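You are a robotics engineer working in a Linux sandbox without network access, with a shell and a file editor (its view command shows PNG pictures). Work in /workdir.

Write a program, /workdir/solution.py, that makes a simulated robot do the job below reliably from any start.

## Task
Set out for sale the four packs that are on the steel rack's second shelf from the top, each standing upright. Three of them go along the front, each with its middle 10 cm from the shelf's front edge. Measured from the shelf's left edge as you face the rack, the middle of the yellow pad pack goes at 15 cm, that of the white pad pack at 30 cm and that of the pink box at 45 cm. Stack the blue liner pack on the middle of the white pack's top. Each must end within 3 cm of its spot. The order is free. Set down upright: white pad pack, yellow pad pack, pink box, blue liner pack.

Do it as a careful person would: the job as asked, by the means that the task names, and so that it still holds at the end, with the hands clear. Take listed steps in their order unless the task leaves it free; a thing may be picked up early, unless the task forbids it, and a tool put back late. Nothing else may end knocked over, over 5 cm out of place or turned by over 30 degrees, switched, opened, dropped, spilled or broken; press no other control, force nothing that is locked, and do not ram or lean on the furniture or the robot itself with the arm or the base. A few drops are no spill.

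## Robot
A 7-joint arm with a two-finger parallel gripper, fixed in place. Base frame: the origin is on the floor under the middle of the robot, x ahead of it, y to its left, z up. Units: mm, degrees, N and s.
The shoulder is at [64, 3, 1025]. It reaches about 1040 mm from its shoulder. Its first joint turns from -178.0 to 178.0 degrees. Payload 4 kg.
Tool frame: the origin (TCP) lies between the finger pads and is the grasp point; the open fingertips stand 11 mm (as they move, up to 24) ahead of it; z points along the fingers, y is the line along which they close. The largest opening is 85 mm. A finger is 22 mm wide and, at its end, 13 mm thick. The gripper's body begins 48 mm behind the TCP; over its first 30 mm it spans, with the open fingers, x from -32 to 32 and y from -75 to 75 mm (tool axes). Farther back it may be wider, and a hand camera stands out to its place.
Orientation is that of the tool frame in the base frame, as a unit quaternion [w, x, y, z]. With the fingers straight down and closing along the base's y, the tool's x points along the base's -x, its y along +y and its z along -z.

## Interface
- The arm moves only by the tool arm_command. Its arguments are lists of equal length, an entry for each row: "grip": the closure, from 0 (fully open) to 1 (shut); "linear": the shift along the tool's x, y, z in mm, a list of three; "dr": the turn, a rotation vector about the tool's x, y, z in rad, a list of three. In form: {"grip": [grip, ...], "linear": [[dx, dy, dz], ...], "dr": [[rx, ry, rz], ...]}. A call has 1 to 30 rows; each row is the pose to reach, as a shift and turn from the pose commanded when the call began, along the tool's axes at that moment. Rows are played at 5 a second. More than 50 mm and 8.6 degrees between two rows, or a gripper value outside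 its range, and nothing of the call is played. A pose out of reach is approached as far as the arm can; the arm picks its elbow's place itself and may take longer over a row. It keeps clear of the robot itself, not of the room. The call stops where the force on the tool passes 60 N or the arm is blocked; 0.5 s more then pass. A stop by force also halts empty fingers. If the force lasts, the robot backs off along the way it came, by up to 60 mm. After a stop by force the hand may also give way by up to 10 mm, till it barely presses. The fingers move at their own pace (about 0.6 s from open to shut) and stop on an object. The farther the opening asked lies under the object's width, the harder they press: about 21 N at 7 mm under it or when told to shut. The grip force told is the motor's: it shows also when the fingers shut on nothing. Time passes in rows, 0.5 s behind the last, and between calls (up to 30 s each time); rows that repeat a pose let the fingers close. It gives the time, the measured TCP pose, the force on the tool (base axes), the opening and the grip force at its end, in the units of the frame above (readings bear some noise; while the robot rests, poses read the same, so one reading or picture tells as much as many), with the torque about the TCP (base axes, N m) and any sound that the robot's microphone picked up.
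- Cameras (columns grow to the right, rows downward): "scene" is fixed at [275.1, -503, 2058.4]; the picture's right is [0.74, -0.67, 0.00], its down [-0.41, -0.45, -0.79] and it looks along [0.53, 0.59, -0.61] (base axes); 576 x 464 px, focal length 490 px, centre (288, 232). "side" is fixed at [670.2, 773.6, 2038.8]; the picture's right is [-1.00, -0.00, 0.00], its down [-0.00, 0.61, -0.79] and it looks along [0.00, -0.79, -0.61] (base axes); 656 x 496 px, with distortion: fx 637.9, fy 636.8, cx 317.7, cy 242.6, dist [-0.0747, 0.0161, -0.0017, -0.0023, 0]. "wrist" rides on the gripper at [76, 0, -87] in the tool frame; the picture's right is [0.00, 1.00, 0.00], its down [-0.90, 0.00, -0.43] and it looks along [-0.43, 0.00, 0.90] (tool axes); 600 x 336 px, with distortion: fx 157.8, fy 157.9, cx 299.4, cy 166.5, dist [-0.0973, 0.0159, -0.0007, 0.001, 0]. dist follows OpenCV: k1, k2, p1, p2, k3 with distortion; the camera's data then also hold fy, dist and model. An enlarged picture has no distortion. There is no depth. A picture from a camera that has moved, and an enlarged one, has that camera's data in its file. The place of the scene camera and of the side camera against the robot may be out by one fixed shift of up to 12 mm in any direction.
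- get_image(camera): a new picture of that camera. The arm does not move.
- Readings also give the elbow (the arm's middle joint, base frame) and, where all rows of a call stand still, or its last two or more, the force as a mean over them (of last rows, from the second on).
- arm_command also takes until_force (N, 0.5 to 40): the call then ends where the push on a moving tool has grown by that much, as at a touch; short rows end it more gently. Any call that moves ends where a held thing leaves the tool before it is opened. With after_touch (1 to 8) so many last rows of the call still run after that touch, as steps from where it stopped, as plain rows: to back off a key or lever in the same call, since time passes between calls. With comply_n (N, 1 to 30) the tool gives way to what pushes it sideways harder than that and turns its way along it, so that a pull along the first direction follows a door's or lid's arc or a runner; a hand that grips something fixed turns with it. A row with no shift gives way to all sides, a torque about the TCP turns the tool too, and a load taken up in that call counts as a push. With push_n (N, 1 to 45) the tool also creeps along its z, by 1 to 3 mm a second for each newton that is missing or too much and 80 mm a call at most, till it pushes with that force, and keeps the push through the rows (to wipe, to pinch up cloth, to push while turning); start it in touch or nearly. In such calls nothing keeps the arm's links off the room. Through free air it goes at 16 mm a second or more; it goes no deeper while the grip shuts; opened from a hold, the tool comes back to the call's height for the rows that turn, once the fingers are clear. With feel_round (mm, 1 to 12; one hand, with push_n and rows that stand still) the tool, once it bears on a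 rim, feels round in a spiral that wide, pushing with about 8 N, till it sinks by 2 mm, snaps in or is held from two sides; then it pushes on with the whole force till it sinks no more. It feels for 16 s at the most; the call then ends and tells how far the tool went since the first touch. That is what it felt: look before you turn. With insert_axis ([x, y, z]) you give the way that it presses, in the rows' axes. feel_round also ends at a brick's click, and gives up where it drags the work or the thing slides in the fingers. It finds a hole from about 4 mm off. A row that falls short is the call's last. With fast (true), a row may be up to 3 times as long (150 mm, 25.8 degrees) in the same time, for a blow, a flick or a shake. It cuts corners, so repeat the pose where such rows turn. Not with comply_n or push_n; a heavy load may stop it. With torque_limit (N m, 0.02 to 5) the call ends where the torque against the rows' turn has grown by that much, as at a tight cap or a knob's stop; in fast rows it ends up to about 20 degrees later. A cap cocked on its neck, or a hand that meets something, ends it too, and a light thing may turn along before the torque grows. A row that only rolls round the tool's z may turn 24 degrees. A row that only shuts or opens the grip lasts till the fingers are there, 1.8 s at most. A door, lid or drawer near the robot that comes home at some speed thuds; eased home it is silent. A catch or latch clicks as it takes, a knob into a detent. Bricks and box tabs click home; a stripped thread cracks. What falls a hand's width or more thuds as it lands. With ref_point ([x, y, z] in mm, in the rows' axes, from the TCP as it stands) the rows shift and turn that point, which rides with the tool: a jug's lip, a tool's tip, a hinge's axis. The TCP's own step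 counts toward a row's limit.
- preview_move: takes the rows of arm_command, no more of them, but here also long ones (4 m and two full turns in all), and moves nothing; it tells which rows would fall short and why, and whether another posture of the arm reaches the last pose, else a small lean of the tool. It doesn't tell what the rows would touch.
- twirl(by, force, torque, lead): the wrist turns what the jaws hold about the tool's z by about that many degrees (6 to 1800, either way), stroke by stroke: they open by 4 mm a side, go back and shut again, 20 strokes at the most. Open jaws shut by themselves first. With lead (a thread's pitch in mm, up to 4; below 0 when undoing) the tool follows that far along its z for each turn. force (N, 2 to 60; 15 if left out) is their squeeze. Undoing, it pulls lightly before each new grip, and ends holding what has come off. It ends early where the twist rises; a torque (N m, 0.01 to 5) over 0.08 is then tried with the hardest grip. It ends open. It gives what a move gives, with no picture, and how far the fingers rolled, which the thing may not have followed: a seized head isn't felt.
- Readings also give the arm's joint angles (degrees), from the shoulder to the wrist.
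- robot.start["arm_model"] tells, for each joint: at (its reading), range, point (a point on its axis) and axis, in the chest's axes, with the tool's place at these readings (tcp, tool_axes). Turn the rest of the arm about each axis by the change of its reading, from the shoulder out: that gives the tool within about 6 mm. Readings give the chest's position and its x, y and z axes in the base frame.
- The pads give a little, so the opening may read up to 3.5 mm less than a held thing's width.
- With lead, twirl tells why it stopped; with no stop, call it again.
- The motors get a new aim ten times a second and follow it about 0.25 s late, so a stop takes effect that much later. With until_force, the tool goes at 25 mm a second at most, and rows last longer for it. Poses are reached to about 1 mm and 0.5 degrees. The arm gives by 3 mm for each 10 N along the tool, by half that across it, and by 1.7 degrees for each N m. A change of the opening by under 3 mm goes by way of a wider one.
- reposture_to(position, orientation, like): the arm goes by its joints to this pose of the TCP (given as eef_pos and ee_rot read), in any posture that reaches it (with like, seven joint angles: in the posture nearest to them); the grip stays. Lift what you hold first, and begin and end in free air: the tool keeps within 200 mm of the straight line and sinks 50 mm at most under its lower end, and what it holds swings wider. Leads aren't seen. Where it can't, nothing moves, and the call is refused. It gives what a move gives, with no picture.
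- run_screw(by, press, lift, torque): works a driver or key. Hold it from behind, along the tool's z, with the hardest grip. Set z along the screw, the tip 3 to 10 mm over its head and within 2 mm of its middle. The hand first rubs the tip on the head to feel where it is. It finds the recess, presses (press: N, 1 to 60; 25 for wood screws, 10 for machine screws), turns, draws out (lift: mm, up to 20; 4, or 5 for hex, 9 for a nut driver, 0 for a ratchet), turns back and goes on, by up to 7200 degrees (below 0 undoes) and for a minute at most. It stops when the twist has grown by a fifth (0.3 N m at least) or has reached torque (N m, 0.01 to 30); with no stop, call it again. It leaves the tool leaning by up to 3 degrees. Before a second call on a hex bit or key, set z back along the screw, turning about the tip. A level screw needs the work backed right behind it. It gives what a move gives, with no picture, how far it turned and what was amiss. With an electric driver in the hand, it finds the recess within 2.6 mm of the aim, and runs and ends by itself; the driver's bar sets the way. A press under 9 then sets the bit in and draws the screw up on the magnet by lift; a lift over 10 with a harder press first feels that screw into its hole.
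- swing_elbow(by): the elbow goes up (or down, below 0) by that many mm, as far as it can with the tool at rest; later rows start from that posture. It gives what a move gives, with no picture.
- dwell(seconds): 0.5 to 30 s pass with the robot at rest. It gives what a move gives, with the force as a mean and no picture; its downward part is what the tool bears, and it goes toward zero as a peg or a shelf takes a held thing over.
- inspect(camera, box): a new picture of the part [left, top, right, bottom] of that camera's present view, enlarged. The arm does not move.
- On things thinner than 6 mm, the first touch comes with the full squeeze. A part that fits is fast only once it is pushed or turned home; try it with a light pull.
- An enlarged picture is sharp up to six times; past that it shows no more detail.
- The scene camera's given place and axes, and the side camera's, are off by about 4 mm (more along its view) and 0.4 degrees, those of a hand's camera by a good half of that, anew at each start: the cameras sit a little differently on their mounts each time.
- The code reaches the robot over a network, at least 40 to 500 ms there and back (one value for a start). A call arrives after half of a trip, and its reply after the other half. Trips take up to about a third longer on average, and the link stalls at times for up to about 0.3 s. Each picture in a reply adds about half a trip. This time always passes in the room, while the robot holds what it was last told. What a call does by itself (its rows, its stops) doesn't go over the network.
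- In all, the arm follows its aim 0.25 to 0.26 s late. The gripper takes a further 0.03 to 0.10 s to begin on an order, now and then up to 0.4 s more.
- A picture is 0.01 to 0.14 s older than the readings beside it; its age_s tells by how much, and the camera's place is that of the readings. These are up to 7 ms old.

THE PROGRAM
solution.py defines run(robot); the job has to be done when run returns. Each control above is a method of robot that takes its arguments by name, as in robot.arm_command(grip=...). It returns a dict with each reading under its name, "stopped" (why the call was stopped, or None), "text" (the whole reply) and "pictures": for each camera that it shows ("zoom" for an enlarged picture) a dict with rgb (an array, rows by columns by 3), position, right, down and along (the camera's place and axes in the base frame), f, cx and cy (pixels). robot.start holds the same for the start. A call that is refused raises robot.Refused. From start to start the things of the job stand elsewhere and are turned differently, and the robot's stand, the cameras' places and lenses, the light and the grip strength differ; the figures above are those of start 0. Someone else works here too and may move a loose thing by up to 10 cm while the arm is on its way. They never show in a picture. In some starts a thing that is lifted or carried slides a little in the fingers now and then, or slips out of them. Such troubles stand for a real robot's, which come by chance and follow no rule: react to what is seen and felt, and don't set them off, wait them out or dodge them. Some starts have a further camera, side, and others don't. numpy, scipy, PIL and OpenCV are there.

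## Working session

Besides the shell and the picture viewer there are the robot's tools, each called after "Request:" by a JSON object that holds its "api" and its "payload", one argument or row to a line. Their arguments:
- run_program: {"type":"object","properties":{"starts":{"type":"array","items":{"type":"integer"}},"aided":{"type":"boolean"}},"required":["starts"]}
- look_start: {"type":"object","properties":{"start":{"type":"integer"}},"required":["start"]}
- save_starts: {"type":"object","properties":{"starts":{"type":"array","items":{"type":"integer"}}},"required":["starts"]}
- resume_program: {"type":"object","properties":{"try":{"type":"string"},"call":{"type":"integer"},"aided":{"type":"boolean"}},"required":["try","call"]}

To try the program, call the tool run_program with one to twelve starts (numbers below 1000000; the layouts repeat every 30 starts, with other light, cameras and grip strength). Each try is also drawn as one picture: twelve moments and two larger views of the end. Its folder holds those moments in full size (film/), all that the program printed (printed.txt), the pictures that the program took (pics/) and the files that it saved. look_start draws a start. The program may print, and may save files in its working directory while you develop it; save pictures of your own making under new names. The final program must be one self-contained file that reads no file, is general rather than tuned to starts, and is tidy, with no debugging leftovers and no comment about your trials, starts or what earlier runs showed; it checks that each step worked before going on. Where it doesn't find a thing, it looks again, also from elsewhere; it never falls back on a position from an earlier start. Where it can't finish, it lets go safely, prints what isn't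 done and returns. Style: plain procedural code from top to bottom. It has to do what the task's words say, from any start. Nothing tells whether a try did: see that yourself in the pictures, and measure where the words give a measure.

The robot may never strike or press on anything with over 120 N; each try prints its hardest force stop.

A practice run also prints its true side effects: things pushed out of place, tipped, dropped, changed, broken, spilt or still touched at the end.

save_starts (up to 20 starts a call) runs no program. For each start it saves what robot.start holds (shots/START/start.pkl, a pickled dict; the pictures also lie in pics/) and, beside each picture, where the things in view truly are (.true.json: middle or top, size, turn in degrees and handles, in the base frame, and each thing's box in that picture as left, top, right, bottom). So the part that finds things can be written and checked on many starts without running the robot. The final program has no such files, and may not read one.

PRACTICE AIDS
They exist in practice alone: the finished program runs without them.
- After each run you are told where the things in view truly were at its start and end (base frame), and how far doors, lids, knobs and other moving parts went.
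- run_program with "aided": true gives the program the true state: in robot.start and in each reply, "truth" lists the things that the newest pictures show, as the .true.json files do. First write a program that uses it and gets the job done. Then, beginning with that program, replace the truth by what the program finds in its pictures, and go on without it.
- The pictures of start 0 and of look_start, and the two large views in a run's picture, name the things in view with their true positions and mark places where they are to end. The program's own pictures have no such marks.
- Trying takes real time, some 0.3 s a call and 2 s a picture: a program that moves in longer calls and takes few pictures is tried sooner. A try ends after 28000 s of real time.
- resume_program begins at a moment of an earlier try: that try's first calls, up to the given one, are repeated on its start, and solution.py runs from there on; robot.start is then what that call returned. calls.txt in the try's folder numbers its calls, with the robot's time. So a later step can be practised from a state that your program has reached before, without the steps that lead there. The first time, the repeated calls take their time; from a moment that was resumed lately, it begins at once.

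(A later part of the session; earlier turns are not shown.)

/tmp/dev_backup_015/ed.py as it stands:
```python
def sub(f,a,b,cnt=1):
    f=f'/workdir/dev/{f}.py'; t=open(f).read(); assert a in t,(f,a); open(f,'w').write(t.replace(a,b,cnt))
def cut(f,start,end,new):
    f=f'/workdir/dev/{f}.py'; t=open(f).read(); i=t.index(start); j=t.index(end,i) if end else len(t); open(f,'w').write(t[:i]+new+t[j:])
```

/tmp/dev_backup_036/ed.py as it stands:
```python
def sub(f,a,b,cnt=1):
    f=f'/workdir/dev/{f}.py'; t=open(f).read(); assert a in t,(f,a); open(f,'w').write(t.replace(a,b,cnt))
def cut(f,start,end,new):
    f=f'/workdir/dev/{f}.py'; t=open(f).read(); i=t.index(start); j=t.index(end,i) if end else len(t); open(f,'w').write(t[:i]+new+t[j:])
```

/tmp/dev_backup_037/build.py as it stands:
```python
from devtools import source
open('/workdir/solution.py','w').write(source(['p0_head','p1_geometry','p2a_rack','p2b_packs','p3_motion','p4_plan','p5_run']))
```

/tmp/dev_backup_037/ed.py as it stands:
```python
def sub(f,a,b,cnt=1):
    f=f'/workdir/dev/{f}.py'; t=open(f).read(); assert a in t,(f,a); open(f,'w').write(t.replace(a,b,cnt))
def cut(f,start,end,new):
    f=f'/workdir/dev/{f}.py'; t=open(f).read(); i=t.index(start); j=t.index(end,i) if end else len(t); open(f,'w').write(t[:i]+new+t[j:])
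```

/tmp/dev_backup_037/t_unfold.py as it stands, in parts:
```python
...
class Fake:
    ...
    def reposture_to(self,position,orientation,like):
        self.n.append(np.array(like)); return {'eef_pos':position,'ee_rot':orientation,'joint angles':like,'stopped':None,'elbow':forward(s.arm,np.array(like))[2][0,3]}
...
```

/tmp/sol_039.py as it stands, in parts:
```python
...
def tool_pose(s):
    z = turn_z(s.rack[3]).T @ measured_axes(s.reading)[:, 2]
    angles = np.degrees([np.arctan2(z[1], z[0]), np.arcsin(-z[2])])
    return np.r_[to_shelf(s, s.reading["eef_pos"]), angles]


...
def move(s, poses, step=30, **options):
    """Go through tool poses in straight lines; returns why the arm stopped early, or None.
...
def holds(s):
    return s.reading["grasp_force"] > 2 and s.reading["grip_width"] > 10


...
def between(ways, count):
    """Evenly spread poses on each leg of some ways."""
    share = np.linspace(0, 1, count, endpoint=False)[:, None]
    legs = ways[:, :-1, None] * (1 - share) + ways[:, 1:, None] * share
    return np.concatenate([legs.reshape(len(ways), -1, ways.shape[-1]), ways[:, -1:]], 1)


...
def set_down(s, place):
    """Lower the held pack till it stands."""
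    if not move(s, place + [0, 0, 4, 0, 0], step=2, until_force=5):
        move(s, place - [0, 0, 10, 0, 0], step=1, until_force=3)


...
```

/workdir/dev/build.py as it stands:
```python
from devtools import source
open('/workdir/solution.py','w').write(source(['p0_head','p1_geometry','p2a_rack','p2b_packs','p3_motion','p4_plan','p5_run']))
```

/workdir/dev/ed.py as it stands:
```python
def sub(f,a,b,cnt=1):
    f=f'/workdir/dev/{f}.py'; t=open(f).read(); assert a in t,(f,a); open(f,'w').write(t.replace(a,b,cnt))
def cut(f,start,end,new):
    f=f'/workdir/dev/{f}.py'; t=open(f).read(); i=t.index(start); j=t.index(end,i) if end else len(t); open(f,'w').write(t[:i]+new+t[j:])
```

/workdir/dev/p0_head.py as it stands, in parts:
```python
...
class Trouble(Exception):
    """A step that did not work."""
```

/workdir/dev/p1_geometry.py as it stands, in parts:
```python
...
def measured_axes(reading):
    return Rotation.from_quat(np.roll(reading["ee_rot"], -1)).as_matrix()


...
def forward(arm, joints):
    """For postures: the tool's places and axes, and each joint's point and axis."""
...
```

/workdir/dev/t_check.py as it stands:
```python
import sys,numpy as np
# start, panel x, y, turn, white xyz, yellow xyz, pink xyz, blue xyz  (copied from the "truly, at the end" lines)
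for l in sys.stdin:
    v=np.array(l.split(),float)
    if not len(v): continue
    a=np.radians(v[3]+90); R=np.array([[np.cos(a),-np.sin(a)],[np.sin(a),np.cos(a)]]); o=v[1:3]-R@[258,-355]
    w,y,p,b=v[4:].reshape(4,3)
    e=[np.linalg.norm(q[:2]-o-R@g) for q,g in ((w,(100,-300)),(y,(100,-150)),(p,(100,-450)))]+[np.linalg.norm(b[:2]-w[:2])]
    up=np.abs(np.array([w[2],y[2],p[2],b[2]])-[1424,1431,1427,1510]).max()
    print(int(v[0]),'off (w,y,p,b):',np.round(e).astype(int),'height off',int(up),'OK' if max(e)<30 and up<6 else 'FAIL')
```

Request:
{"api": "resume_program", "payload": {
  "try": "040_start89",
  "call": 102,
  "aided": true
}}

```text
start 89: the program ran to its end; ended at 494 s after 180 calls; force stops 0; side effects: none; picture: runs/045_start89/film.png
truly, at the start (base frame, mm): white pad pack middle [751.0, 331.0, 1424.0], turned 0.0 degrees; third shelf's left panel top [858.0, 45.0, 1377.0], turned -90.0 degrees; yellow pad pack middle [700.0, -67.0, 1431.0], turned 0.0 degrees; pink tampon box middle [704.0, -217.0, 1427.0], turned -24.0 degrees; blue liner pack middle [845.0, -128.0, 1418.0], turned 152.0 degrees; upper tea carton flap middle [721.0, -133.0, 929.0], turned to 41.9 degrees (shut 0.0, open 140.0)
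truly, at the end (base frame, mm): white pad pack middle [705.0, 99.0, 1423.0]; third shelf's left panel top [858.0, 45.0, 1377.0], turned -90.0 degrees; yellow pad pack middle [701.0, 251.0, 1430.0]; pink tampon box middle [738.0, -241.0, 1427.0]; blue liner pack middle [706.0, 99.0, 1508.0]; small green-edged price ticket middle [1093.0, -34.0, 1380.0]
truly, parts that move: upper tea carton flap turns from 0 (shut) to 140 (open) degrees: 41.9 at the start, 41.9 to 41.9 on the way, 41.9 at the end
50 took 1.4 w/f 51.6 7.6 later 51.6 7.2
50 took 1.4 w/f 49.2 8.2 later 49.2 9.0
50 took 1.4 w/f 50.4 6.7 later 50.4 6.8
50 took 1.4 w/f 50.8 7.1 later 50.8 7.3
50 took 1.4 w/f 50.8 7.7 later 50.8 7.6
50 took 1.4 w/f 50.3 6.8 later 50.3 7.6
50 took 1.7 w/f 48.6 3.4 later 48.6 2.8
50 took 1.2 w/f 51.2 3.4 later 51.2 3.4
50 took 1.2 w/f 51.1 5.8 later 51.1 5.8
50 took 1.4 w/f 50.5 6.1 later 50.5 6.3
50 took 1.4 w/f 50.5 6.3 later 50.5 6.5
50 took 1.6 w/f 49.8 7.1 later 49.8 6.5
50 took 1.4 w/f 50.0 6.8 later 50.0 6.4
50 took 1.4 w/f 51.2 5.6 later 51.2 5.6
50 took 1.4 w/f 50.0 6.4 later 50.0 6.1
50 took 1.4 w/f 49.9 6.5 later 49.9 7.0
50 took 1.4 w/f 51.3 5.6 later 51.3 5.7
50 took 1.4 w/f 49.4 6.1 later 49.4 6.4
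50 took 1.4 w/f 49.5 6.5 later 49.5 6.7
50 took 2.0 w/f 48.3 2.0 later 48.3 2.7
50 took 1.2 w/f 50.9 2.7 later 50.9 2.7
50 took 1.2 w/f 51.1 5.2 later 51.1 5.3
50 took 1.2 w/f 50.5 5.9 later 50.5 5.8
50 took 1.4 w/f 50.0 6.2 later 50.0 6.0
50 took 1.4 w/f 49.2 6.5 later 49.2 6.2
50 took 1.2 w/f 50.0 6.4 later 50.0 6.0
50 took 1.2 w/f 51.3 5.3 later 51.3 5.5
50 took 1.2 w/f 50.2 6.3 later 50.2 6.9
50 took 1.2 w/f 51.2 5.2 later 51.2 5.3
50 took 1.7 w/f 48.4 2.9 later 48.4 3.1
50 took 1.2 w/f 50.7 2.7 later 50.7 2.9
50 took 1.4 w/f 51.4 5.1 later 51.4 4.9
50 took 1.4 w/f 51.2 5.6 later 51.2 5.4
50 took 1.4 w/f 50.1 6.1 later 50.1 5.6
50 took 1.4 w/f 51.0 4.9 later 51.0 5.3
50 took 1.6 w/f 50.0 6.2 later 50.0 6.1
50 took 1.4 w/f 51.4 5.0 later 51.4 5.0
50 took 1.4 w/f 50.7 5.9 later 50.7 5.9
50 took 1.4 w/f 50.0 5.7 later 50.0 6.5
50 took 1.4 w/f 49.4 6.4 later 49.4 6.1
46 took 1.9 w/f 44.8 4.5 later 45.2 4.6
46 took 1.5 w/f 47.3 5.3 later 47.3 5.2
46 took 1.4 w/f 46.8 6.7 later 46.8 7.6
46 took 1.6 w/f 46.6 8.1 later 46.6 7.6
46 took 1.5 w/f 46.3 7.2 later 46.3 7.2
46 took 1.4 w/f 46.2 7.7 later 46.2 7.5
46 took 1.6 w/f 46.4 6.9 later 46.4 7.3
46 took 1.4 w/f 46.0 7.0 later 46.0 6.6
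46 took 1.2 w/f 46.3 6.6 later 45.9 6.0
46 took 2.1 w/f 46.4 2.5 later 46.4 2.8
46 took 1.2 w/f 45.6 6.5 later 45.6 6.1
46 took 1.4 w/f 45.7 6.7 later 45.7 5.8
46 took 1.6 w/f 46.1 5.5 later 46.1 5.5
46 took 1.4 w/f 46.8 4.6 later 46.8 4.8
46 took 1.4 w/f 45.1 5.0 later 45.1 5.1
46 took 1.4 w/f 46.6 3.7 later 46.6 3.3
46 took 1.4 w/f 46.8 3.0 later 46.8 2.8
46 took 1.9 w/f 45.5 0.1 later 45.5 0.1
46 took 1.4 w/f 46.3 0.3 later 46.3 0.3
46 took 1.2 w/f 46.3 0.1 later 46.3 0.3
```

```bash
cd /workdir; cat > solution.py <<'E'
import numpy as np
def run(robot):
    def grip(w, n=2):
        return robot.arm_command(grip=[1 - w / 85] * n, linear=[[0, 0, 0]] * n, dr=[[0, 0, 0]] * n)
    for aim in (85, 50, 85, 45, 55, 85):
        f = [grip(aim)["grasp_force"]] + [robot.dwell(seconds=0.5)["grasp_force"] for _ in range(25)]
        print(aim, "first", f[0], "mean %.2f max %.2f" % (np.mean(f), np.max(f)))
E
grep -n "def carry" -A24 dev/p5_run.py; grep -n "def holds" -A2 dev/p3_motion.py
```

```text
148:def carry(s, step):
149-    """Grasp a pack, carry it along the step's way, set it down and draw the hand back."""
150-    before, pick, *path, place, _ = step.way
151-    move(s, before, step=10)
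152-    if move(s, pick, step=8, until_force=6):
153-        move(s, before, step=10)
154-        raise Trouble(f"the fingers met something at the {step.name} pack")
155-    open_to(s, SIZE[step.name][1] - SQUEEZE[step.name])
156-    stopped = move(s, path, step=15) if holds(s) else "the grasp missed"
157-    if holds(s):
158-        if stopped:
159-            leg = np.linalg.norm(between(np.array([path]), 10)[0] - tool_pose(s), axis=1).argmin() // 10
160-            move(s, path[leg::-1], step=10)
161-        set_down(s, pick if stopped else place)
162-    elif not stopped:
163-        stopped = "it slipped out"
164-    here = tool_pose(s)
165-    expect(s, step.name, np.r_[here[:2], 0, here[3]] if stopped else step.end)
166-    open_to(s, 85)
167-    move(s, backed(here, STAND_OFF), step=10)
168-    if stopped:
169-        raise Trouble(f"the {step.name} pack did not arrive: {stopped}")
170-
171-
172-def push(s, step):
50:def holds(s):
51-    return s.reading["grasp_force"] > 2 and s.reading["grip_width"] > 10
52-
```

Request:
{"api": "run_program", "payload": {
  "starts": [0,89],
  "aided": true
}}

```text
start 0: the program ran to its end; ended at 239 s after 156 calls; force stops 0; side effects: none; picture: runs/046_start0/film.png
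truly, at the start (base frame, mm): white pad pack middle [751.0, 280.0, 1424.0], turned 0.0 degrees; third shelf's left panel top [858.0, 45.0, 1377.0], turned -90.0 degrees; yellow pad pack middle [703.0, -68.0, 1431.0], turned 0.0 degrees; pink tampon box middle [675.0, -170.0, 1427.0], turned 51.0 degrees; blue liner pack middle [869.0, -120.0, 1418.0], turned -20.0 degrees; upper tea carton flap middle [721.0, -133.0, 929.0], turned to 41.9 degrees (shut 0.0, open 140.0)
truly, at the end (base frame, mm): white pad pack middle [751.0, 280.0, 1424.0], turned 0.0 degrees; third shelf's left panel top [858.0, 45.0, 1377.0], turned -90.0 degrees; yellow pad pack middle [703.0, -68.0, 1431.0], turned 0.0 degrees; pink tampon box middle [675.0, -170.0, 1427.0], turned 51.0 degrees; blue liner pack middle [869.0, -120.0, 1418.0], turned -20.0 degrees; upper tea carton flap middle [721.0, -133.0, 929.0], turned to 41.9 degrees (shut 0.0, open 140.0)
truly, parts that move: upper tea carton flap turns from 0 (shut) to 140 (open) degrees: 41.9 at the start, 41.9 to 41.9 on the way, 41.9 at the end
85 first 0.0 mean 0.06 max 0.20
50 first 0.0 mean 0.05 max 0.20
85 first 0.0 mean 0.08 max 0.20
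45 first 0.1 mean 0.07 max 0.40
55 first 0.1 mean 0.04 max 0.10
85 first 0.0 mean 0.05 max 0.20

start 89: the program ran to its end; ended at 172 s after 156 calls; force stops 0; side effects: none; picture: runs/046_start89/film.png
truly, at the start (base frame, mm): white pad pack middle [751.0, 331.0, 1424.0], turned 0.0 degrees; third shelf's left panel top [858.0, 45.0, 1377.0], turned -90.0 degrees; yellow pad pack middle [700.0, -67.0, 1431.0], turned 0.0 degrees; pink tampon box middle [704.0, -217.0, 1427.0], turned -24.0 degrees; blue liner pack middle [845.0, -128.0, 1418.0], turned 152.0 degrees; upper tea carton flap middle [721.0, -133.0, 929.0], turned to 41.9 degrees (shut 0.0, open 140.0)
truly, at the end (base frame, mm): white pad pack middle [751.0, 331.0, 1424.0], turned 0.0 degrees; third shelf's left panel top [858.0, 45.0, 1377.0], turned -90.0 degrees; yellow pad pack middle [700.0, -67.0, 1431.0], turned 0.0 degrees; pink tampon box middle [704.0, -217.0, 1427.0], turned -24.0 degrees; blue liner pack middle [845.0, -128.0, 1418.0], turned 152.0 degrees; upper tea carton flap middle [721.0, -133.0, 929.0], turned to 41.9 degrees (shut 0.0, open 140.0)
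truly, parts that move: upper tea carton flap turns from 0 (shut) to 140 (open) degrees: 41.9 at the start, 41.9 to 41.9 on the way, 41.9 at the end
85 first 0.1 mean 0.07 max 0.20
50 first 0.0 mean 0.05 max 0.20
85 first 0.0 mean 0.07 max 0.30
45 first 0.1 mean 0.05 max 0.10
55 first 0.1 mean 0.05 max 0.10
85 first 0.0 mean 0.06 max 0.10
```

```bash
cd /workdir/dev; cp -r /workdir/dev /tmp/dev_backup_041; python - <<'E'
from ed import *
sub('p3_motion','s.reading["grasp_force"] > 2 and','s.reading["grasp_force"] > 1 and')
sub('p5_run','''    if holds(s):
        if stopped:
            leg = np.linalg.norm(between(np.array([path]), 10)[0] - tool_pose(s), axis=1).argmin() // 10
            move(s, path[leg::-1], step=10)
        set_down(s, pick if stopped else place)
    elif not stopped:
        stopped = "it slipped out"
''','''    if not stopped:
        stopped = None if holds(s) else "it slipped out"
        set_down(s, place)
    elif holds(s):
        leg = np.linalg.norm(between(np.array([path]), 10)[0] - tool_pose(s), axis=1).argmin() // 10
        move(s, path[leg::-1], step=10)
        set_down(s, pick)
''')
E
python build.py; diff /tmp/sol_039.py ../solution.py; cp ../solution.py /tmp/sol_047.py
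```

```text
603c603
<     return s.reading["grasp_force"] > 2 and s.reading["grip_width"] > 10
---
>     return s.reading["grasp_force"] > 1 and s.reading["grip_width"] > 10
1127,1133c1127,1133
<     if holds(s):
<         if stopped:
<             leg = np.linalg.norm(between(np.array([path]), 10)[0] - tool_pose(s), axis=1).argmin() // 10
<             move(s, path[leg::-1], step=10)
<         set_down(s, pick if stopped else place)
<     elif not stopped:
<         stopped = "it slipped out"
---
>     if not stopped:
>         stopped = None if holds(s) else "it slipped out"
>         set_down(s, place)
>     elif holds(s):
>         leg = np.linalg.norm(between(np.array([path]), 10)[0] - tool_pose(s), axis=1).argmin() // 10
>         move(s, path[leg::-1], step=10)
>         set_down(s, pick)
```

Request:
{"api": "run_program", "payload": {
  "starts": [102,103,104,105,106,107,108,109,110,111,112,113]
}}

```text
start 102: the program ran to its end; ended at 17 s after 14 calls; force stops 0; side effects: none; picture: runs/047_start102/film.png
truly, at the start (base frame, mm): white pad pack middle [718.0, 174.0, 1424.0], turned 0.0 degrees; third shelf's left panel top [858.0, 45.0, 1377.0], turned -90.0 degrees; yellow pad pack middle [711.0, -42.0, 1431.0], turned 0.0 degrees; pink tampon box middle [706.0, -165.0, 1427.0], turned -88.0 degrees; blue liner pack middle [853.0, -146.0, 1418.0], turned -68.0 degrees; upper tea carton flap middle [721.0, -133.0, 929.0], turned to 41.9 degrees (shut 0.0, open 140.0)
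truly, at the end (base frame, mm): white pad pack middle [718.0, 174.0, 1424.0], turned 0.0 degrees; third shelf's left panel top [858.0, 45.0, 1377.0], turned -90.0 degrees; yellow pad pack middle [711.0, -42.0, 1431.0], turned 0.0 degrees; pink tampon box middle [706.0, -165.0, 1427.0], turned -88.0 degrees; blue liner pack middle [853.0, -146.0, 1418.0], turned -68.0 degrees
truly, parts that move: upper tea carton flap turns from 0 (shut) to 140 (open) degrees: 41.9 at the start, 41.9 to 41.9 on the way, 41.9 at the end
Stopping, as the arm found no way to the front of the shelf.
Not on its spot: white, yellow, pink, blue

start 103: the program ran to its end; ended at 347 s after 127 calls; force stops 0; side effects: none; picture: runs/047_start103/film.png
truly, at the start (base frame, mm): white pad pack middle [653.0, 337.0, 1424.0], turned 0.0 degrees; third shelf's left panel top [758.0, 145.0, 1377.0], turned -90.0 degrees; yellow pad pack middle [634.0, 72.0, 1431.0], turned 0.0 degrees; pink tampon box middle [614.0, -127.0, 1427.0], turned -80.0 degrees; blue liner pack middle [738.0, -73.0, 1418.0], turned -171.0 degrees; black night pad pack middle [745.0, 229.0, 933.0], turned -74.0 degrees; bagged cloth pack middle [762.0, 242.0, 912.0], turned -61.0 degrees; upper tea carton flap middle [621.0, -33.0, 929.0], turned to 41.9 degrees (shut 0.0, open 140.0); black night pad pack middle [764.0, 138.0, 938.0], turned -81.0 degrees
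truly, at the end (base frame, mm): white pad pack middle [604.0, 202.0, 1423.0]; third shelf's left panel top [758.0, 145.0, 1377.0], turned -90.0 degrees; yellow pad pack middle [604.0, 352.0, 1430.0]; pink tampon box middle [602.0, 50.0, 1427.0]; blue liner pack middle [604.0, 199.0, 1507.0]
truly, parts that move: upper tea carton flap turns from 0 (shut) to 140 (open) degrees: 41.9 at the start, 41.9 to 41.9 on the way, 41.9 at the end
All four packs are set out.

start 104: the program ran to its end; ended at 279 s after 109 calls; force stops 0; side effects: none; picture: runs/047_start104/film.png
truly, at the start (base frame, mm): white pad pack middle [625.0, 400.0, 1424.0], turned 0.0 degrees; third shelf's left panel top [708.0, 95.0, 1377.0], turned -90.0 degrees; yellow pad pack middle [568.0, 10.0, 1431.0], turned 0.0 degrees; pink tampon box middle [548.0, -155.0, 1427.0], turned 105.0 degrees; blue liner pack middle [727.0, -57.0, 1418.0], turned -1.0 degrees; black night pad pack middle [695.0, 179.0, 933.0], turned -74.0 degrees; bagged cloth pack middle [712.0, 192.0, 912.0], turned -61.0 degrees; blue tissue multipack middle [704.0, 188.0, 861.0], turned -88.0 degrees; black night pad pack middle [714.0, 88.0, 938.0], turned -81.0 degrees
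truly, at the end (base frame, mm): white pad pack middle [554.0, 146.0, 1423.0]; third shelf's left panel top [708.0, 95.0, 1377.0], turned -90.0 degrees; yellow pad pack middle [556.0, 301.0, 1430.0]; pink tampon box middle [552.0, -9.0, 1427.0]; blue liner pack middle [553.0, 145.0, 1508.0]
All four packs are set out.

start 105: the program ran to its end; ended at 267 s after 108 calls; force stops 0; side effects: none; picture: runs/047_start105/film.png
truly, at the start (base frame, mm): white pad pack middle [609.0, 222.0, 1424.0], turned 0.0 degrees; third shelf's left panel top [708.0, 95.0, 1377.0], turned -90.0 degrees; yellow pad pack middle [567.0, -2.0, 1431.0], turned 0.0 degrees; pink tampon box middle [581.0, -153.0, 1427.0], turned 138.0 degrees; blue liner pack middle [728.0, -95.0, 1418.0], turned 143.0 degrees; upper tea carton flap middle [571.0, -83.0, 929.0], turned to 41.9 degrees (shut 0.0, open 140.0); lower tea carton flap middle [571.0, -83.0, 821.0], turned to 86.0 degrees (shut 0.0, open 86.0); black night pad pack middle [714.0, 88.0, 938.0], turned -81.0 degrees; black night pad pack middle [695.0, 179.0, 933.0], turned -74.0 degrees; black night pad pack middle [745.0, 45.0, 941.0], turned -95.0 degrees; navy night pad pack middle [615.0, -227.0, 900.0], turned -92.0 degrees; bagged cloth pack middle [712.0, 192.0, 912.0], turned -61.0 degrees; white cotton pad box middle [615.0, -213.0, 852.0], turned -92.0 degrees
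truly, at the end (base frame, mm): white pad pack middle [553.0, 147.0, 1423.0]; third shelf's left panel top [708.0, 95.0, 1377.0], turned -90.0 degrees; yellow pad pack middle [556.0, 302.0, 1430.0]; pink tampon box middle [553.0, -3.0, 1427.0]; blue liner pack middle [556.0, 148.0, 1509.0]
truly, parts that move: upper tea carton flap turns from 0 (shut) to 140 (open) degrees: 41.9 at the start, 41.9 to 41.9 on the way, 41.9 at the end; lower tea carton flap turns from 0 (shut) to 86 (open) degrees: 86 at the start, 86 to 86 on the way, 86 at the end
All four packs are set out.

start 106: the program ran to its end; ended at 289 s after 122 calls; force stops 0; side effects: none; picture: runs/047_start106/film.png
truly, at the start (base frame, mm): white pad pack middle [658.0, 59.0, 1424.0], turned 0.0 degrees; third shelf's left panel top [758.0, -155.0, 1377.0], turned -90.0 degrees; yellow pad pack middle [585.0, -240.0, 1431.0], turned 0.0 degrees; pink tampon box middle [646.0, -440.0, 1427.0], turned 33.0 degrees; blue liner pack middle [758.0, -301.0, 1418.0], turned 151.0 degrees; upper tea carton flap middle [621.0, -333.0, 929.0], turned to 41.9 degrees (shut 0.0, open 140.0); lower tea carton flap middle [621.0, -333.0, 821.0], turned to 86.0 degrees (shut 0.0, open 86.0); navy night pad pack middle [665.0, -477.0, 900.0], turned -92.0 degrees; white cotton pad box middle [665.0, -463.0, 852.0], turned -92.0 degrees; light blue label wet wipe pack middle [574.0, -606.0, 876.0], turned -6.0 degrees; black night pad pack middle [764.0, -162.0, 938.0], turned -81.0 degrees
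truly, at the end (base frame, mm): white pad pack middle [602.0, -96.0, 1424.0]; third shelf's left panel top [758.0, -155.0, 1377.0], turned -90.0 degrees; yellow pad pack middle [602.0, 52.0, 1430.0]; pink tampon box middle [604.0, -248.0, 1427.0]; blue liner pack middle [604.0, -100.0, 1508.0]
truly, parts that move: upper tea carton flap turns from 0 (shut) to 140 (open) degrees: 41.9 at the start, 41.9 to 41.9 on the way, 41.9 at the end; lower tea carton flap turns from 0 (shut) to 86 (open) degrees: 86 at the start, 86 to 86 on the way, 86 at the end
All four packs are set out.

start 107: the program ran to its end; ended at 258 s after 105 calls; force stops 0; side effects: none; picture: runs/047_start107/film.png
truly, at the start (base frame, mm): white pad pack middle [760.0, 56.0, 1424.0], turned 0.0 degrees; third shelf's left panel top [858.0, -155.0, 1377.0], turned -90.0 degrees; yellow pad pack middle [682.0, -261.0, 1431.0], turned 0.0 degrees; pink tampon box middle [712.0, -394.0, 1427.0], turned -57.0 degrees; blue liner pack middle [838.0, -315.0, 1418.0], turned -39.0 degrees; upper tea carton flap middle [721.0, -333.0, 929.0], turned to 41.9 degrees (shut 0.0, open 140.0); black night pad pack middle [845.0, -71.0, 933.0], turned -74.0 degrees; black night pad pack middle [864.0, -162.0, 938.0], turned -81.0 degrees; bagged cloth pack middle [862.0, -58.0, 912.0], turned -61.0 degrees
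truly, at the end (base frame, mm): white pad pack middle [702.0, -103.0, 1424.0]; third shelf's left panel top [858.0, -155.0, 1377.0], turned -90.0 degrees; yellow pad pack middle [701.0, 51.0, 1430.0]; pink tampon box middle [697.0, -255.0, 1427.0]; blue liner pack middle [704.0, -105.0, 1508.0]
truly, parts that move: upper tea carton flap turns from 0 (shut) to 140 (open) degrees: 41.9 at the start, 41.9 to 41.9 on the way, 41.9 at the end
All four packs are set out.

start 108: the program ran to its end; ended at 377 s after 139 calls; force stops 0; side effects: none; picture: runs/047_start108/film.png
truly, at the start (base frame, mm): white pad pack middle [562.0, 54.0, 1424.0], turned 0.0 degrees; third shelf's left panel top [658.0, -155.0, 1377.0], turned -90.0 degrees; yellow pad pack middle [495.0, -249.0, 1431.0], turned 0.0 degrees; pink tampon box middle [516.0, -438.0, 1427.0], turned -72.0 degrees; blue liner pack middle [658.0, -315.0, 1418.0], turned 73.0 degrees
truly, at the end (base frame, mm): white pad pack middle [504.0, -102.0, 1423.0]; third shelf's left panel top [658.0, -155.0, 1377.0], turned -90.0 degrees; yellow pad pack middle [501.0, 51.0, 1430.0]; pink tampon box middle [502.0, -255.0, 1427.0]; blue liner pack middle [508.0, -101.0, 1507.0]
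All four packs are set out.

start 109: the program ran to its end; ended at 295 s after 115 calls; force stops 0; side effects: none; picture: runs/047_start109/film.png
truly, at the start (base frame, mm): white pad pack middle [715.0, 330.0, 1424.0], turned 0.0 degrees; third shelf's left panel top [858.0, 45.0, 1377.0], turned -90.0 degrees; yellow pad pack middle [674.0, -51.0, 1431.0], turned 0.0 degrees; pink tampon box middle [714.0, -212.0, 1427.0], turned -13.0 degrees; blue liner pack middle [823.0, -107.0, 1418.0], turned 170.0 degrees; upper tea carton flap middle [721.0, -133.0, 929.0], turned to 41.9 degrees (shut 0.0, open 140.0)
truly, at the end (base frame, mm): white pad pack middle [704.0, 99.0, 1423.0]; third shelf's left panel top [858.0, 45.0, 1377.0], turned -90.0 degrees; yellow pad pack middle [703.0, 250.0, 1430.0]; pink tampon box middle [702.0, -51.0, 1427.0]; blue liner pack middle [702.0, 98.0, 1508.0]
truly, parts that move: upper tea carton flap turns from 0 (shut) to 140 (open) degrees: 41.9 at the start, 41.9 to 41.9 on the way, 41.9 at the end
All four packs are set out.

start 110: the program ran to its end; ended at 267 s after 113 calls; force stops 0; side effects: none; picture: runs/047_start110/film.png
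truly, at the start (base frame, mm): white pad pack middle [739.0, -278.0, 1424.0], turned -45.0 degrees; third shelf's left panel top [639.0, -505.0, 1377.0], turned -135.0 degrees; yellow pad pack middle [471.0, -457.0, 1431.0], turned -45.0 degrees; pink tampon box middle [315.0, -575.0, 1427.0], turned -114.0 degrees; blue liner pack middle [530.0, -629.0, 1418.0], turned -65.0 degrees
truly, at the end (base frame, mm): white pad pack middle [573.0, -354.0, 1423.0]; third shelf's left panel top [639.0, -505.0, 1377.0], turned -135.0 degrees; yellow pad pack middle [679.0, -249.0, 1430.0]; pink tampon box middle [465.0, -459.0, 1427.0]; blue liner pack middle [569.0, -353.0, 1510.0]
truly, parts that move: upper tea carton flap turns from 0 (shut) to 140 (open) degrees: 41.9 at the start, 41.9 to 41.9 on the way, 41.9 at the end
All four packs are set out.

start 111: the program ran to its end; ended at 451 s after 172 calls; force stops 0; side effects: none; picture: runs/047_start111/film.png
truly, at the start (base frame, mm): white pad pack middle [551.0, 329.0, 1424.0], turned 45.0 degrees; third shelf's left panel top [717.0, 285.0, 1377.0], turned -45.0 degrees; yellow pad pack middle [665.0, 121.0, 1431.0], turned 45.0 degrees; pink tampon box middle [766.0, -15.0, 1427.0], turned 113.0 degrees; blue liner pack middle [823.0, 194.0, 1418.0], turned 77.0 degrees; upper tea carton flap middle [746.0, 62.0, 929.0], turned to 41.9 degrees (shut 0.0, open 140.0); lower tea carton flap middle [746.0, 62.0, 821.0], turned to 86.0 degrees (shut 0.0, open 86.0)
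truly, at the end (base frame, mm): white pad pack middle [567.0, 213.0, 1424.0]; third shelf's left panel top [717.0, 285.0, 1377.0], turned -45.0 degrees; yellow pad pack middle [459.0, 319.0, 1430.0]; pink tampon box middle [678.0, 108.0, 1427.0]; blue liner pack middle [566.0, 219.0, 1510.0]
truly, parts that move: upper tea carton flap turns from 0 (shut) to 140 (open) degrees: 41.9 at the start, 41.9 to 41.9 on the way, 41.9 at the end; lower tea carton flap turns from 0 (shut) to 86 (open) degrees: 86 at the start, 86 to 86 on the way, 86 at the end
All four packs are set out.

start 112: the program ran to its end; ended at 338 s after 131 calls; force stops 0; side effects: none; picture: runs/047_start112/film.png
truly, at the start (base frame, mm): white pad pack middle [570.0, 97.0, 1424.0], turned 0.0 degrees; third shelf's left panel top [658.0, -155.0, 1377.0], turned -90.0 degrees; yellow pad pack middle [474.0, -247.0, 1431.0], turned 0.0 degrees; pink tampon box middle [519.0, -395.0, 1427.0], turned 157.0 degrees; blue liner pack middle [646.0, -330.0, 1418.0], turned 104.0 degrees
truly, at the end (base frame, mm): white pad pack middle [505.0, -98.0, 1424.0]; third shelf's left panel top [658.0, -155.0, 1377.0], turned -90.0 degrees; yellow pad pack middle [502.0, 52.0, 1430.0]; pink tampon box middle [502.0, -251.0, 1427.0]; blue liner pack middle [505.0, -103.0, 1510.0]
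All four packs are set out.

start 113: the program ran to its end; ended at 646 s after 225 calls; force stops 0; side effects: none; picture: runs/047_start113/film.png
truly, at the start (base frame, mm): white pad pack middle [580.0, 76.0, 1424.0], turned 45.0 degrees; third shelf's left panel top [787.0, 73.0, 1377.0], turned -45.0 degrees; yellow pad pack middle [721.0, -122.0, 1431.0], turned 45.0 degrees; pink tampon box middle [849.0, -225.0, 1427.0], turned -134.0 degrees; blue liner pack middle [894.0, -33.0, 1418.0], turned 153.0 degrees; black night pad pack middle [719.0, 123.0, 933.0], turned -29.0 degrees; bagged cloth pack middle [721.0, 144.0, 912.0], turned -16.0 degrees
truly, at the end (base frame, mm): white pad pack middle [638.0, 4.0, 1424.0]; third shelf's left panel top [787.0, 73.0, 1377.0], turned -45.0 degrees; yellow pad pack middle [531.0, 108.0, 1430.0]; pink tampon box middle [748.0, -99.0, 1427.0]; blue liner pack middle [641.0, 1.0, 1510.0]
All four packs are set out.
```

```bash
cd /workdir/dev; python t_check.py <<'E'
103 758 145 -90 604 202 1423 604 352 1430 602 50 1427 604 199 1507
104 708 95 -90 554 146 1423 556 301 1430 552 -9 1427 553 145 1508
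105 708 95 -90 553 147 1423 556 302 1430 553 -3 1427 556 148 1509
106 758 -155 -90 602 -96 1424 602 52 1430 604 -248 1427 604 -100 1508
107 858 -155 -90 702 -103 1424 701 51 1430 697 -255 1427 704 -105 1508
108 658 -155 -90 504 -102 1423 501 51 1430 502 -255 1427 508 -101 1507
109 858 45 -90 704 99 1423 703 250 1430 702 -51 1427 702 98 1508
110 639 -505 -135 573 -354 1423 679 -249 1430 465 -459 1427 569 -353 1510
111 717 285 -45 567 213 1424 459 319 1430 678 108 1427 566 219 1510
112 658 -155 -90 505 -98 1424 502 52 1430 502 -251 1427 505 -103 1510
113 787 73 -45 638 4 1424 531 108 1430 748 -99 1427 641 1 1510
E
cat ../runs/047_start102/calls.txt; ls ../runs/047_start102/pics; cat t_unfold.py; cat devtools.py; cat watch.py | head -70
```

```text
103 off (w,y,p,b): [4 4 2 3] height off 3 OK
104 off (w,y,p,b): [6 6 9 1] height off 2 OK
105 off (w,y,p,b): [4 6 4 3] height off 1 OK
106 off (w,y,p,b): [4 3 4 4] height off 2 OK
107 off (w,y,p,b): [4 1 6 3] height off 2 OK
108 off (w,y,p,b): [4 1 5 4] height off 3 OK
109 off (w,y,p,b): [4 3 2 2] height off 2 OK
110 off (w,y,p,b): [7 7 5 4] height off 1 OK
111 off (w,y,p,b): [1 2 6 6] height off 1 OK
112 off (w,y,p,b): [5 3 2 5] height off 1 OK
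113 off (w,y,p,b): [4 2 9 4] height off 1 OK
1 0.3 s inspect
2 7.9 s reposture_to
3 11.0 s reposture_to
4 13.5 s reposture_to
000_scene.json
000_scene.png
000_side.json
000_side.png
000_wrist.json
000_wrist.png
001_zoom.json
001_zoom.png
from devtools import *
import common
exec(source(['p0_head','p1_geometry','p2a_rack','p3_motion']))
np.set_printoptions(precision=0,suppress=True,linewidth=170)
class Fake:
    class Refused(Exception): pass
    def reposture_to(self,position,orientation,like):
        self.n.append(np.array(like)); return {'eef_pos':position,'ee_rot':orientation,'joint angles':like,'stopped':None,'elbow':forward(s.arm,np.array(like))[2][0,3]}
seeds=[int(a) for a in sys.argv[2:]] or [0]
for i in ([int(a) for a in sys.argv[1].split(',')] if sys.argv[1]!='all' else range(30)):
  for seed in seeds:
    st=common.load(i); rack=get_rack(dict(truth=common.truth(i)))
    r=Fake(); r.n=[]
    s=SimpleNamespace(robot=r,arm=read_arm(st),rack=rack+np.random.default_rng(seed).normal(size=4)*[8,8,0,.5]*(seed>0),reading=st,random=np.random.default_rng(seed))
    s.packs={}; pose=look_pose(s,20,-450); t0=time.time(); g=posture_for(s,pose)
    print(i,to_shelf(s,s.arm.shoulder)[:2],round(rack[3]),pose,posture_gap(s,np.array([st['joint angles'],g])),np.array(st['joint angles']),g,end=' ')
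    shy_away(s)
    if not unfold(s,pose): print('FAIL',end=' ')
    print(len(r.n),posture_gap(s,np.array(r.n)).min().round() if r.n else '',round(time.time()-t0,1),flush=True)
import sys,pickle,time; sys.path.insert(0,'/workdir/dev')
import numpy as np
KEY={'white pad pack':'white','yellow pad pack':'yellow','pink tampon box':'pink','blue liner pack':'blue'}
def source(parts):
    return ''.join(open(f'/workdir/dev/{p}.py').read() for p in parts)
def true_rack(things):
    for t in things:
        if 'left panel' in t['name']:
            a=t['yaw']+90; c,s=np.cos(np.radians(a)),np.sin(np.radians(a))
            o=np.array(t['top'])-np.array([[c,-s,0],[s,c,0],[0,0,1]])@np.array([258,-355,0]); return np.r_[o,a]
def true_packs(things,rack):
    out={}; a=rack[3]; c,s=np.cos(np.radians(a)),np.sin(np.radians(a)); R=np.array([[c,-s,0],[s,c,0],[0,0,1]])
    for t in things:
        if t['name'] in KEY:
            p=(np.array(t['centre'])-rack[:3])@R; p[2]=t['foot_top_z'][0]-rack[2] if 'foot_top_z' in t else p[2]-dict(white=47,yellow=54,pink=50,blue=41)[KEY[t['name']]]
            yaw=t.get('yaw')
            if yaw is None:
                C=np.array(t['corners']); d=max([C[0]+C[1]-C[2]-C[3],C[0]+C[3]-C[2]-C[1]],key=lambda d:np.hypot(*d[:2])); yaw=np.degrees(np.arctan2(d[1],d[0]))
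                p[2]=t['top_z']-rack[2]-dict(white=94,yellow=107,pink=100,blue=81)[KEY[t['name']]]
            out[KEY[t['name']]]=np.r_[p,(yaw-a+90)%180-90,t.get('tilt',-1)]
    return out
def get_rack(st):
    r=true_rack(st['truth'])
    if r is None:   # start 4: panel not listed
        t=[x for x in st['truth'] if x['name']=='upper tea carton flap']
        r=np.r_[np.array(t[0]['centre'][:2])-[121,-533],1377,0] if t else np.array([600,300,1377,0.])
    return r
def dataset(g,runs=('007',),pick=None):
    """yields start, s, list of (view, picture, truth)"""
    import glob
    from common import load
    from types import SimpleNamespace
    for r in runs:
      for f in sorted(glob.glob(f'/workdir/runs/{r}_start*/log.pkl')):
        i=int(f.split('start')[1].split('/')[0]); D=pickle.load(open(f,'rb')); st=load(i%30)
        w=st['pictures']['wrist']; R=g['measured_axes'](st)
        e=g['mount_error'](st,[L['pic'] for L in D['log'][1:6:2]]) if 'mount' not in D else D['mount']
        s=SimpleNamespace(rack=D['rack'],camera=((w['position']+e@g['camera_axes'](w)-np.array(st['eef_pos']))@R,g['camera_axes'](w)@R))
        out=[]
        for L in D['log']:
            pic=dict(L['pic'],position=L['pic']['position']+e@g['camera_axes'](L['pic']))
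            out.append((g['read_view'](s,pic),pic,true_packs(L['truth'],D['rack'])))
        yield i,s,out
# practice wrapper: logs truth beside the vision; the program's logic does not use it
import pickle,zlib
from devtools import true_packs,get_rack
LOG=[];EV=open('events.txt','w');W=SimpleNamespace(truth={},rack=None,last={},n=0)
np.set_printoptions(precision=0,suppress=True,linewidth=200)
def ev(*a): print(*a,file=EV,flush=True)
def _tp(things):
    P=true_packs(things,W.rack)
    if 'white' in P:
        h=P['white'][3]; P['white'][:2]-=(6 if P['white'][4]>=0 else 4)*np.array([np.cos(np.radians(h)),np.sin(np.radians(h))])
    return P
_photo=photograph
def photograph(s,box):
    g=s.robot.inspect(camera='wrist',box=box); pic=g['pictures']['zoom']
    pic=dict(pic,position=pic['position']+s.mount_error@camera_axes(pic))
    if W.rack is None and 'truth' in s.robot.start: W.rack=get_rack(s.robot.start)
    W.truth=_tp(g['truth']) if g.get('truth') else {}
    W.pic=pic; W.n+=1
    return pic
_see=see
def see(s,focus=None,box=NEAR_VIEW):
    before={k:v.copy() for k,v in s.packs.items()}
    r=_see(s,focus,box)
    out=[]
    for n,t in W.truth.items():
        if n in W.last and np.abs(W.last[n]-t).max()>2.5: out.append(f'[{n} now {t}]')
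        W.last[n]=t
        if n in s.packs:
            d=s.packs[n]-t[:4]; d[3]=wrap(d[3],180)
            out.append(f"{n[0]}{d[[0,1,3]]}{'Z!' if abs(d[2])>20 else ''}{'' if n not in before or np.any(before[n]!=s.packs[n]) else 'k'}")
    if not W.truth: out=[f'{n[0]}{p}' for n,p in s.packs.items()]
    ev(f' see#{W.n} t={s.reading["clock"]:.0f}',focus,'at',tool_pose(s),'doubt',sorted(s.doubt),' '.join(out))
    pickle.dump(dict(pic=W.pic,truth=W.truth,rack=s.rack,camera=s.camera,focus=focus,before=before,tool=tool_pose(s)),open(f'see{W.n:03d}.pkl','wb'))
    return r
_fr=find_rack
def find_rack(p):
    r=_fr(p); ev('rack',p['rgb'].shape,r[0],round(r[1])); return r
_rr=refine_rack
def refine_rack(rack,p):
    r=_rr(rack,p); ev('refined',r[0],round(r[1]),'err',r[0]-W.rack if W.rack is not None else ''); return r
_carry=carry
def carry(s,step):
    ev('CARRY',step.name,s.packs[step.name],'->',step.end,'cost',round(step.cost),'pick',step.way[1]); print('carry',step.name[0],step.end[[0,1,3]],end='; ')
    return _carry(s,step)
_push=push
def push(s,step):
    ev('PUSH',step.name,s.packs[step.name],'->',step.end,'cost',round(step.cost),'from',step.way[1],'to',step.way[-2]); print('push',step.name[0],step.end[[0,1,3]],end='; ')
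    return _push(s,step)
_move=move
def move(s,poses,step=30,**o):
    r=_move(s,poses,step,**o); g=s.reading; p=tool_pose(s)
    ev('   move',o or '','at',p,'w',g['grip_width'],g['grasp_force'],'F',g['contact_force'] if o or r else '','q',np.array(g['joint angles']),'elb',to_shelf(s,g['elbow']),to_shelf(s,g['elbow'])-elbows(s,p[None])[0][0],(r or '')[:70],g.get('sound') or '', '' if not r or o else np.atleast_2d(poses).tolist())
    return r
_le=lift_elbow
def lift_elbow(s):
    t=s.reading['clock']; p=tool_pose(s); e=to_shelf(s,s.reading['elbow']); _le(s); e2=to_shelf(s,s.reading['elbow'])
    w=elbows(s,p[None])[1]; g=gaps(link_balls(e[None],w,0),fixed_blocks(s)[:3]).min()
    ev('     leg at',p,'elb',e,'gap',round(g),*(('SWING',e2,'tool moved',np.round(np.abs(tool_pose(s)-p).max(),1),s.reading['stopped'] or '') if s.reading['clock']>t else ()))
_open=open_to
def open_to(s,width):
    _open(s,width); g=s.reading; ev('   grip',width,'->',g['grip_width'],g['grasp_force'],'F',g['contact_force'],g['stopped'],g.get('sound') or '')
_rep=reposture
def reposture(s,j):
    q0=np.array(s.reading['joint angles']); r=_rep(s,j)
    if s.packs or not r: ev('   reposture',q0,'->',j,r,tool_pose(s),'t',s.reading['clock'])
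    return r
_plan=make_plan
def make_plan(s):
    p=_plan(s)
    ev('PLAN',' '.join(f"{x.name[0]}{'' if in_place(x.after,x.name) else ':'+x.kind[0]+str(x.end[[0,1,3]])}({x.cost:.0f})" for x in p)); return p
```

View /workdir/runs/047_start102/film.png

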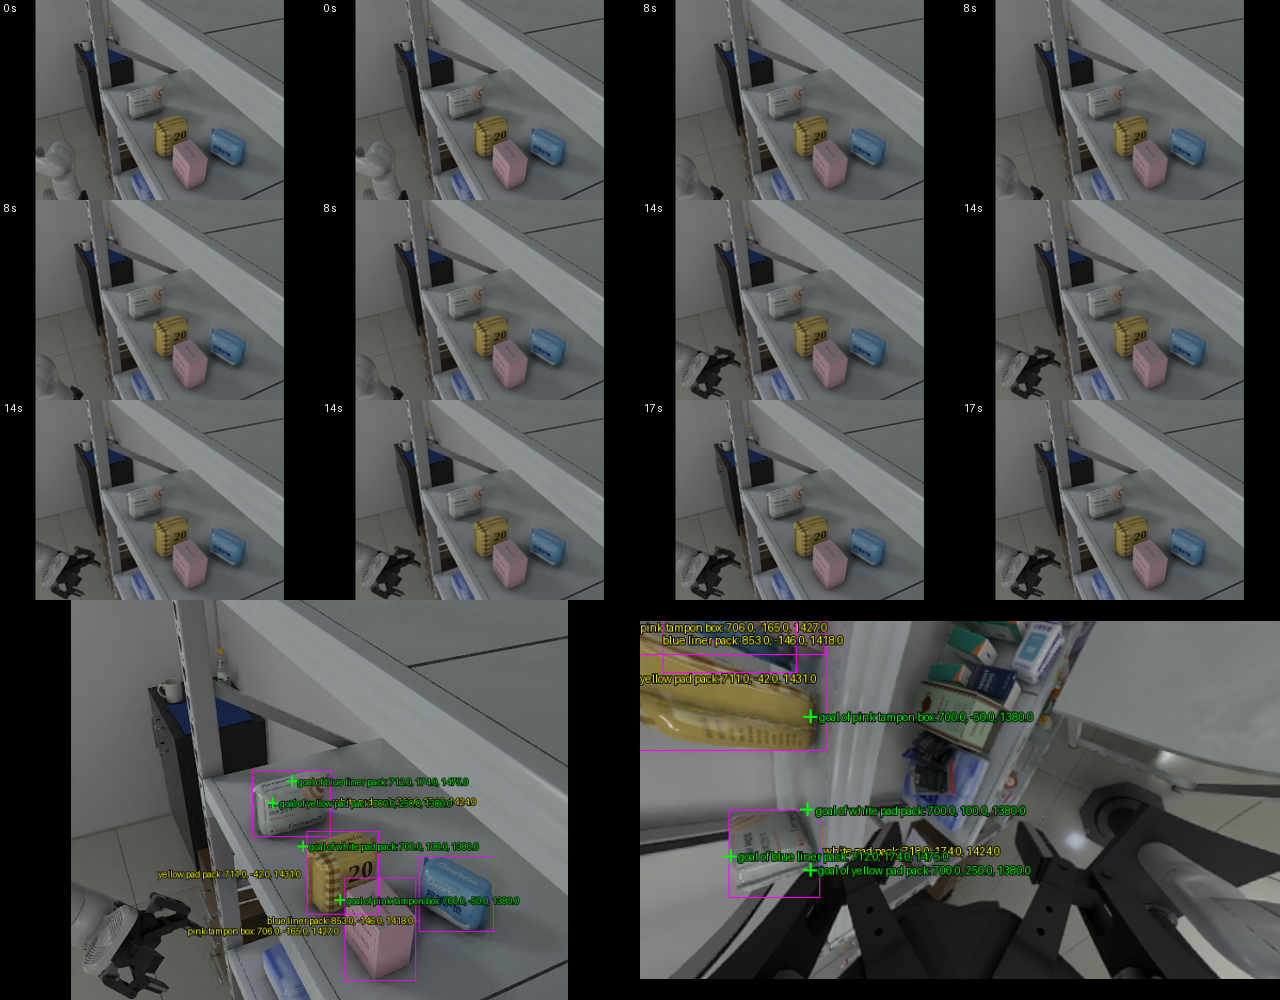

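Request:
{"api": "save_starts", "payload": {
  "starts": [102]
}}

```text
shots/102: start.pkl, pics/000_scene.true.json, pics/000_wrist.true.json, pics/000_side.true.json
```

```bash
cd /workdir; cp /tmp/sol_047.py solution.py; cat >> solution.py <<'E'

np.set_printoptions(precision=0,suppress=True,linewidth=200)
def reposture(s, joints):
    place, axes = forward(s.arm, joints)[:2]
    quaternion = np.roll(Rotation.from_matrix(axes[0]).as_quat(), 1)
    print("from", np.array(s.reading["joint angles"]), np.array(s.reading["eef_pos"]), "to", joints, place[0], end=" ")
    try:
        s.reading = s.robot.reposture_to(position=place[0].tolist(), orientation=quaternion.tolist(), like=joints.tolist())
    except s.robot.Refused as e:
        print("REFUSED", e)
        return False
    print("ok")
    s.aim = np.array(s.reading["eef_pos"]), measured_axes(s.reading)
    return not s.reading["stopped"]
def work(s):
    raise Trouble("end of test")
E
```

```text
(no output)
```

Request:
{"api": "run_program", "payload": {
  "starts": [102],
  "aided": true
}}

```text
start 102: the program ran to its end; ended at 16 s after 14 calls; force stops 0; side effects: none; picture: runs/049_start102/film.png
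truly, at the start (base frame, mm): white pad pack middle [718.0, 174.0, 1424.0], turned 0.0 degrees; third shelf's left panel top [858.0, 45.0, 1377.0], turned -90.0 degrees; yellow pad pack middle [711.0, -42.0, 1431.0], turned 0.0 degrees; pink tampon box middle [706.0, -165.0, 1427.0], turned -88.0 degrees; blue liner pack middle [853.0, -146.0, 1418.0], turned -68.0 degrees; upper tea carton flap middle [721.0, -133.0, 929.0], turned to 41.9 degrees (shut 0.0, open 140.0)
truly, at the end (base frame, mm): white pad pack middle [718.0, 174.0, 1424.0], turned 0.0 degrees; third shelf's left panel top [858.0, 45.0, 1377.0], turned -90.0 degrees; yellow pad pack middle [711.0, -42.0, 1431.0], turned 0.0 degrees; pink tampon box middle [706.0, -165.0, 1427.0], turned -88.0 degrees; blue liner pack middle [853.0, -146.0, 1418.0], turned -68.0 degrees
truly, parts that move: upper tea carton flap turns from 0 (shut) to 140 (open) degrees: 41.9 at the start, 41.9 to 41.9 on the way, 41.9 at the end
from [-111.  -26.  -73.   90.  -25.   98. -144.] [ 373.    2. 1129.] to [ -88.   -8.  -56.   84.  -22.   96. -116.] [ 383.  -34. 1201.] ok
from [ -89.   -8.  -57.   84.  -22.   96. -116.] [ 383.  -34. 1202.] to [-55. -10. -32.  74. -16.  88. -75.] [ 427.  -37. 1295.] ok
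from [-54. -10. -31.  74. -16.  88. -75.] [ 427.  -37. 1295.] to [-22. -13.  -7.  65. -10.  80. -34.] [ 445.  -36. 1423.] REFUSED it found no way there; nothing moved
from [-54. -10. -31.  74. -16.  88. -75.] [ 427.  -37. 1295.] to [-38. -11. -19.  70. -13.  84. -54.] [ 440.  -35. 1356.] ok
from [-36. -12. -18.  70. -12.  83. -54.] [ 440.  -35. 1356.] to [-21. -13.  -7.  65. -10.  80. -34.] [ 446.  -36. 1422.] REFUSED it found no way there; nothing moved
from [-36. -12. -18.  70. -12.  83. -54.] [ 440.  -35. 1356.] to [-13. -14.  -0.  63.  -8.  77. -23.] [ 446.  -39. 1456.] REFUSED it found no way there; nothing moved
from [-36. -12. -18.  70. -12.  83. -54.] [ 440.  -35. 1356.] to [-20. -13.  -6.  65. -10.  79. -34.] [ 446.  -36. 1423.] REFUSED it found no way there; nothing moved
from [-36. -12. -18.  70. -12.  83. -54.] [ 440.  -35. 1356.] to [-13. -14.  -0.  63.  -8.  77. -23.] [ 446.  -39. 1456.] REFUSED it found no way there; nothing moved
from [-36. -12. -18.  70. -12.  83. -54.] [ 440.  -35. 1356.] to [-20. -13.  -6.  65. -10.  79. -34.] [ 446.  -36. 1423.] REFUSED it found no way there; nothing moved
from [-36. -12. -18.  70. -12.  83. -54.] [ 440.  -35. 1356.] to [-13. -14.  -0.  63.  -8.  77. -23.] [ 446.  -39. 1456.] REFUSED it found no way there; nothing moved
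from [-36. -12. -18.  70. -12.  83. -54.] [ 440.  -35. 1356.] to [-20. -13.  -6.  65. -10.  79. -34.] [ 446.  -36. 1423.] REFUSED it found no way there; nothing moved
from [-36. -12. -18.  70. -12.  83. -54.] [ 440.  -35. 1356.] to [-13. -14.  -0.  63.  -8.  77. -23.] [ 446.  -39. 1456.] REFUSED it found no way there; nothing moved
from [-36. -12. -18.  70. -12.  83. -54.] [ 440.  -35. 1356.] to [-20. -13.  -6.  65. -10.  79. -34.] [ 446.  -36. 1423.] REFUSED it found no way there; nothing moved
Stopping, as the arm found no way to the front of the shelf.
Not on its spot: white, yellow, pink, blue
```

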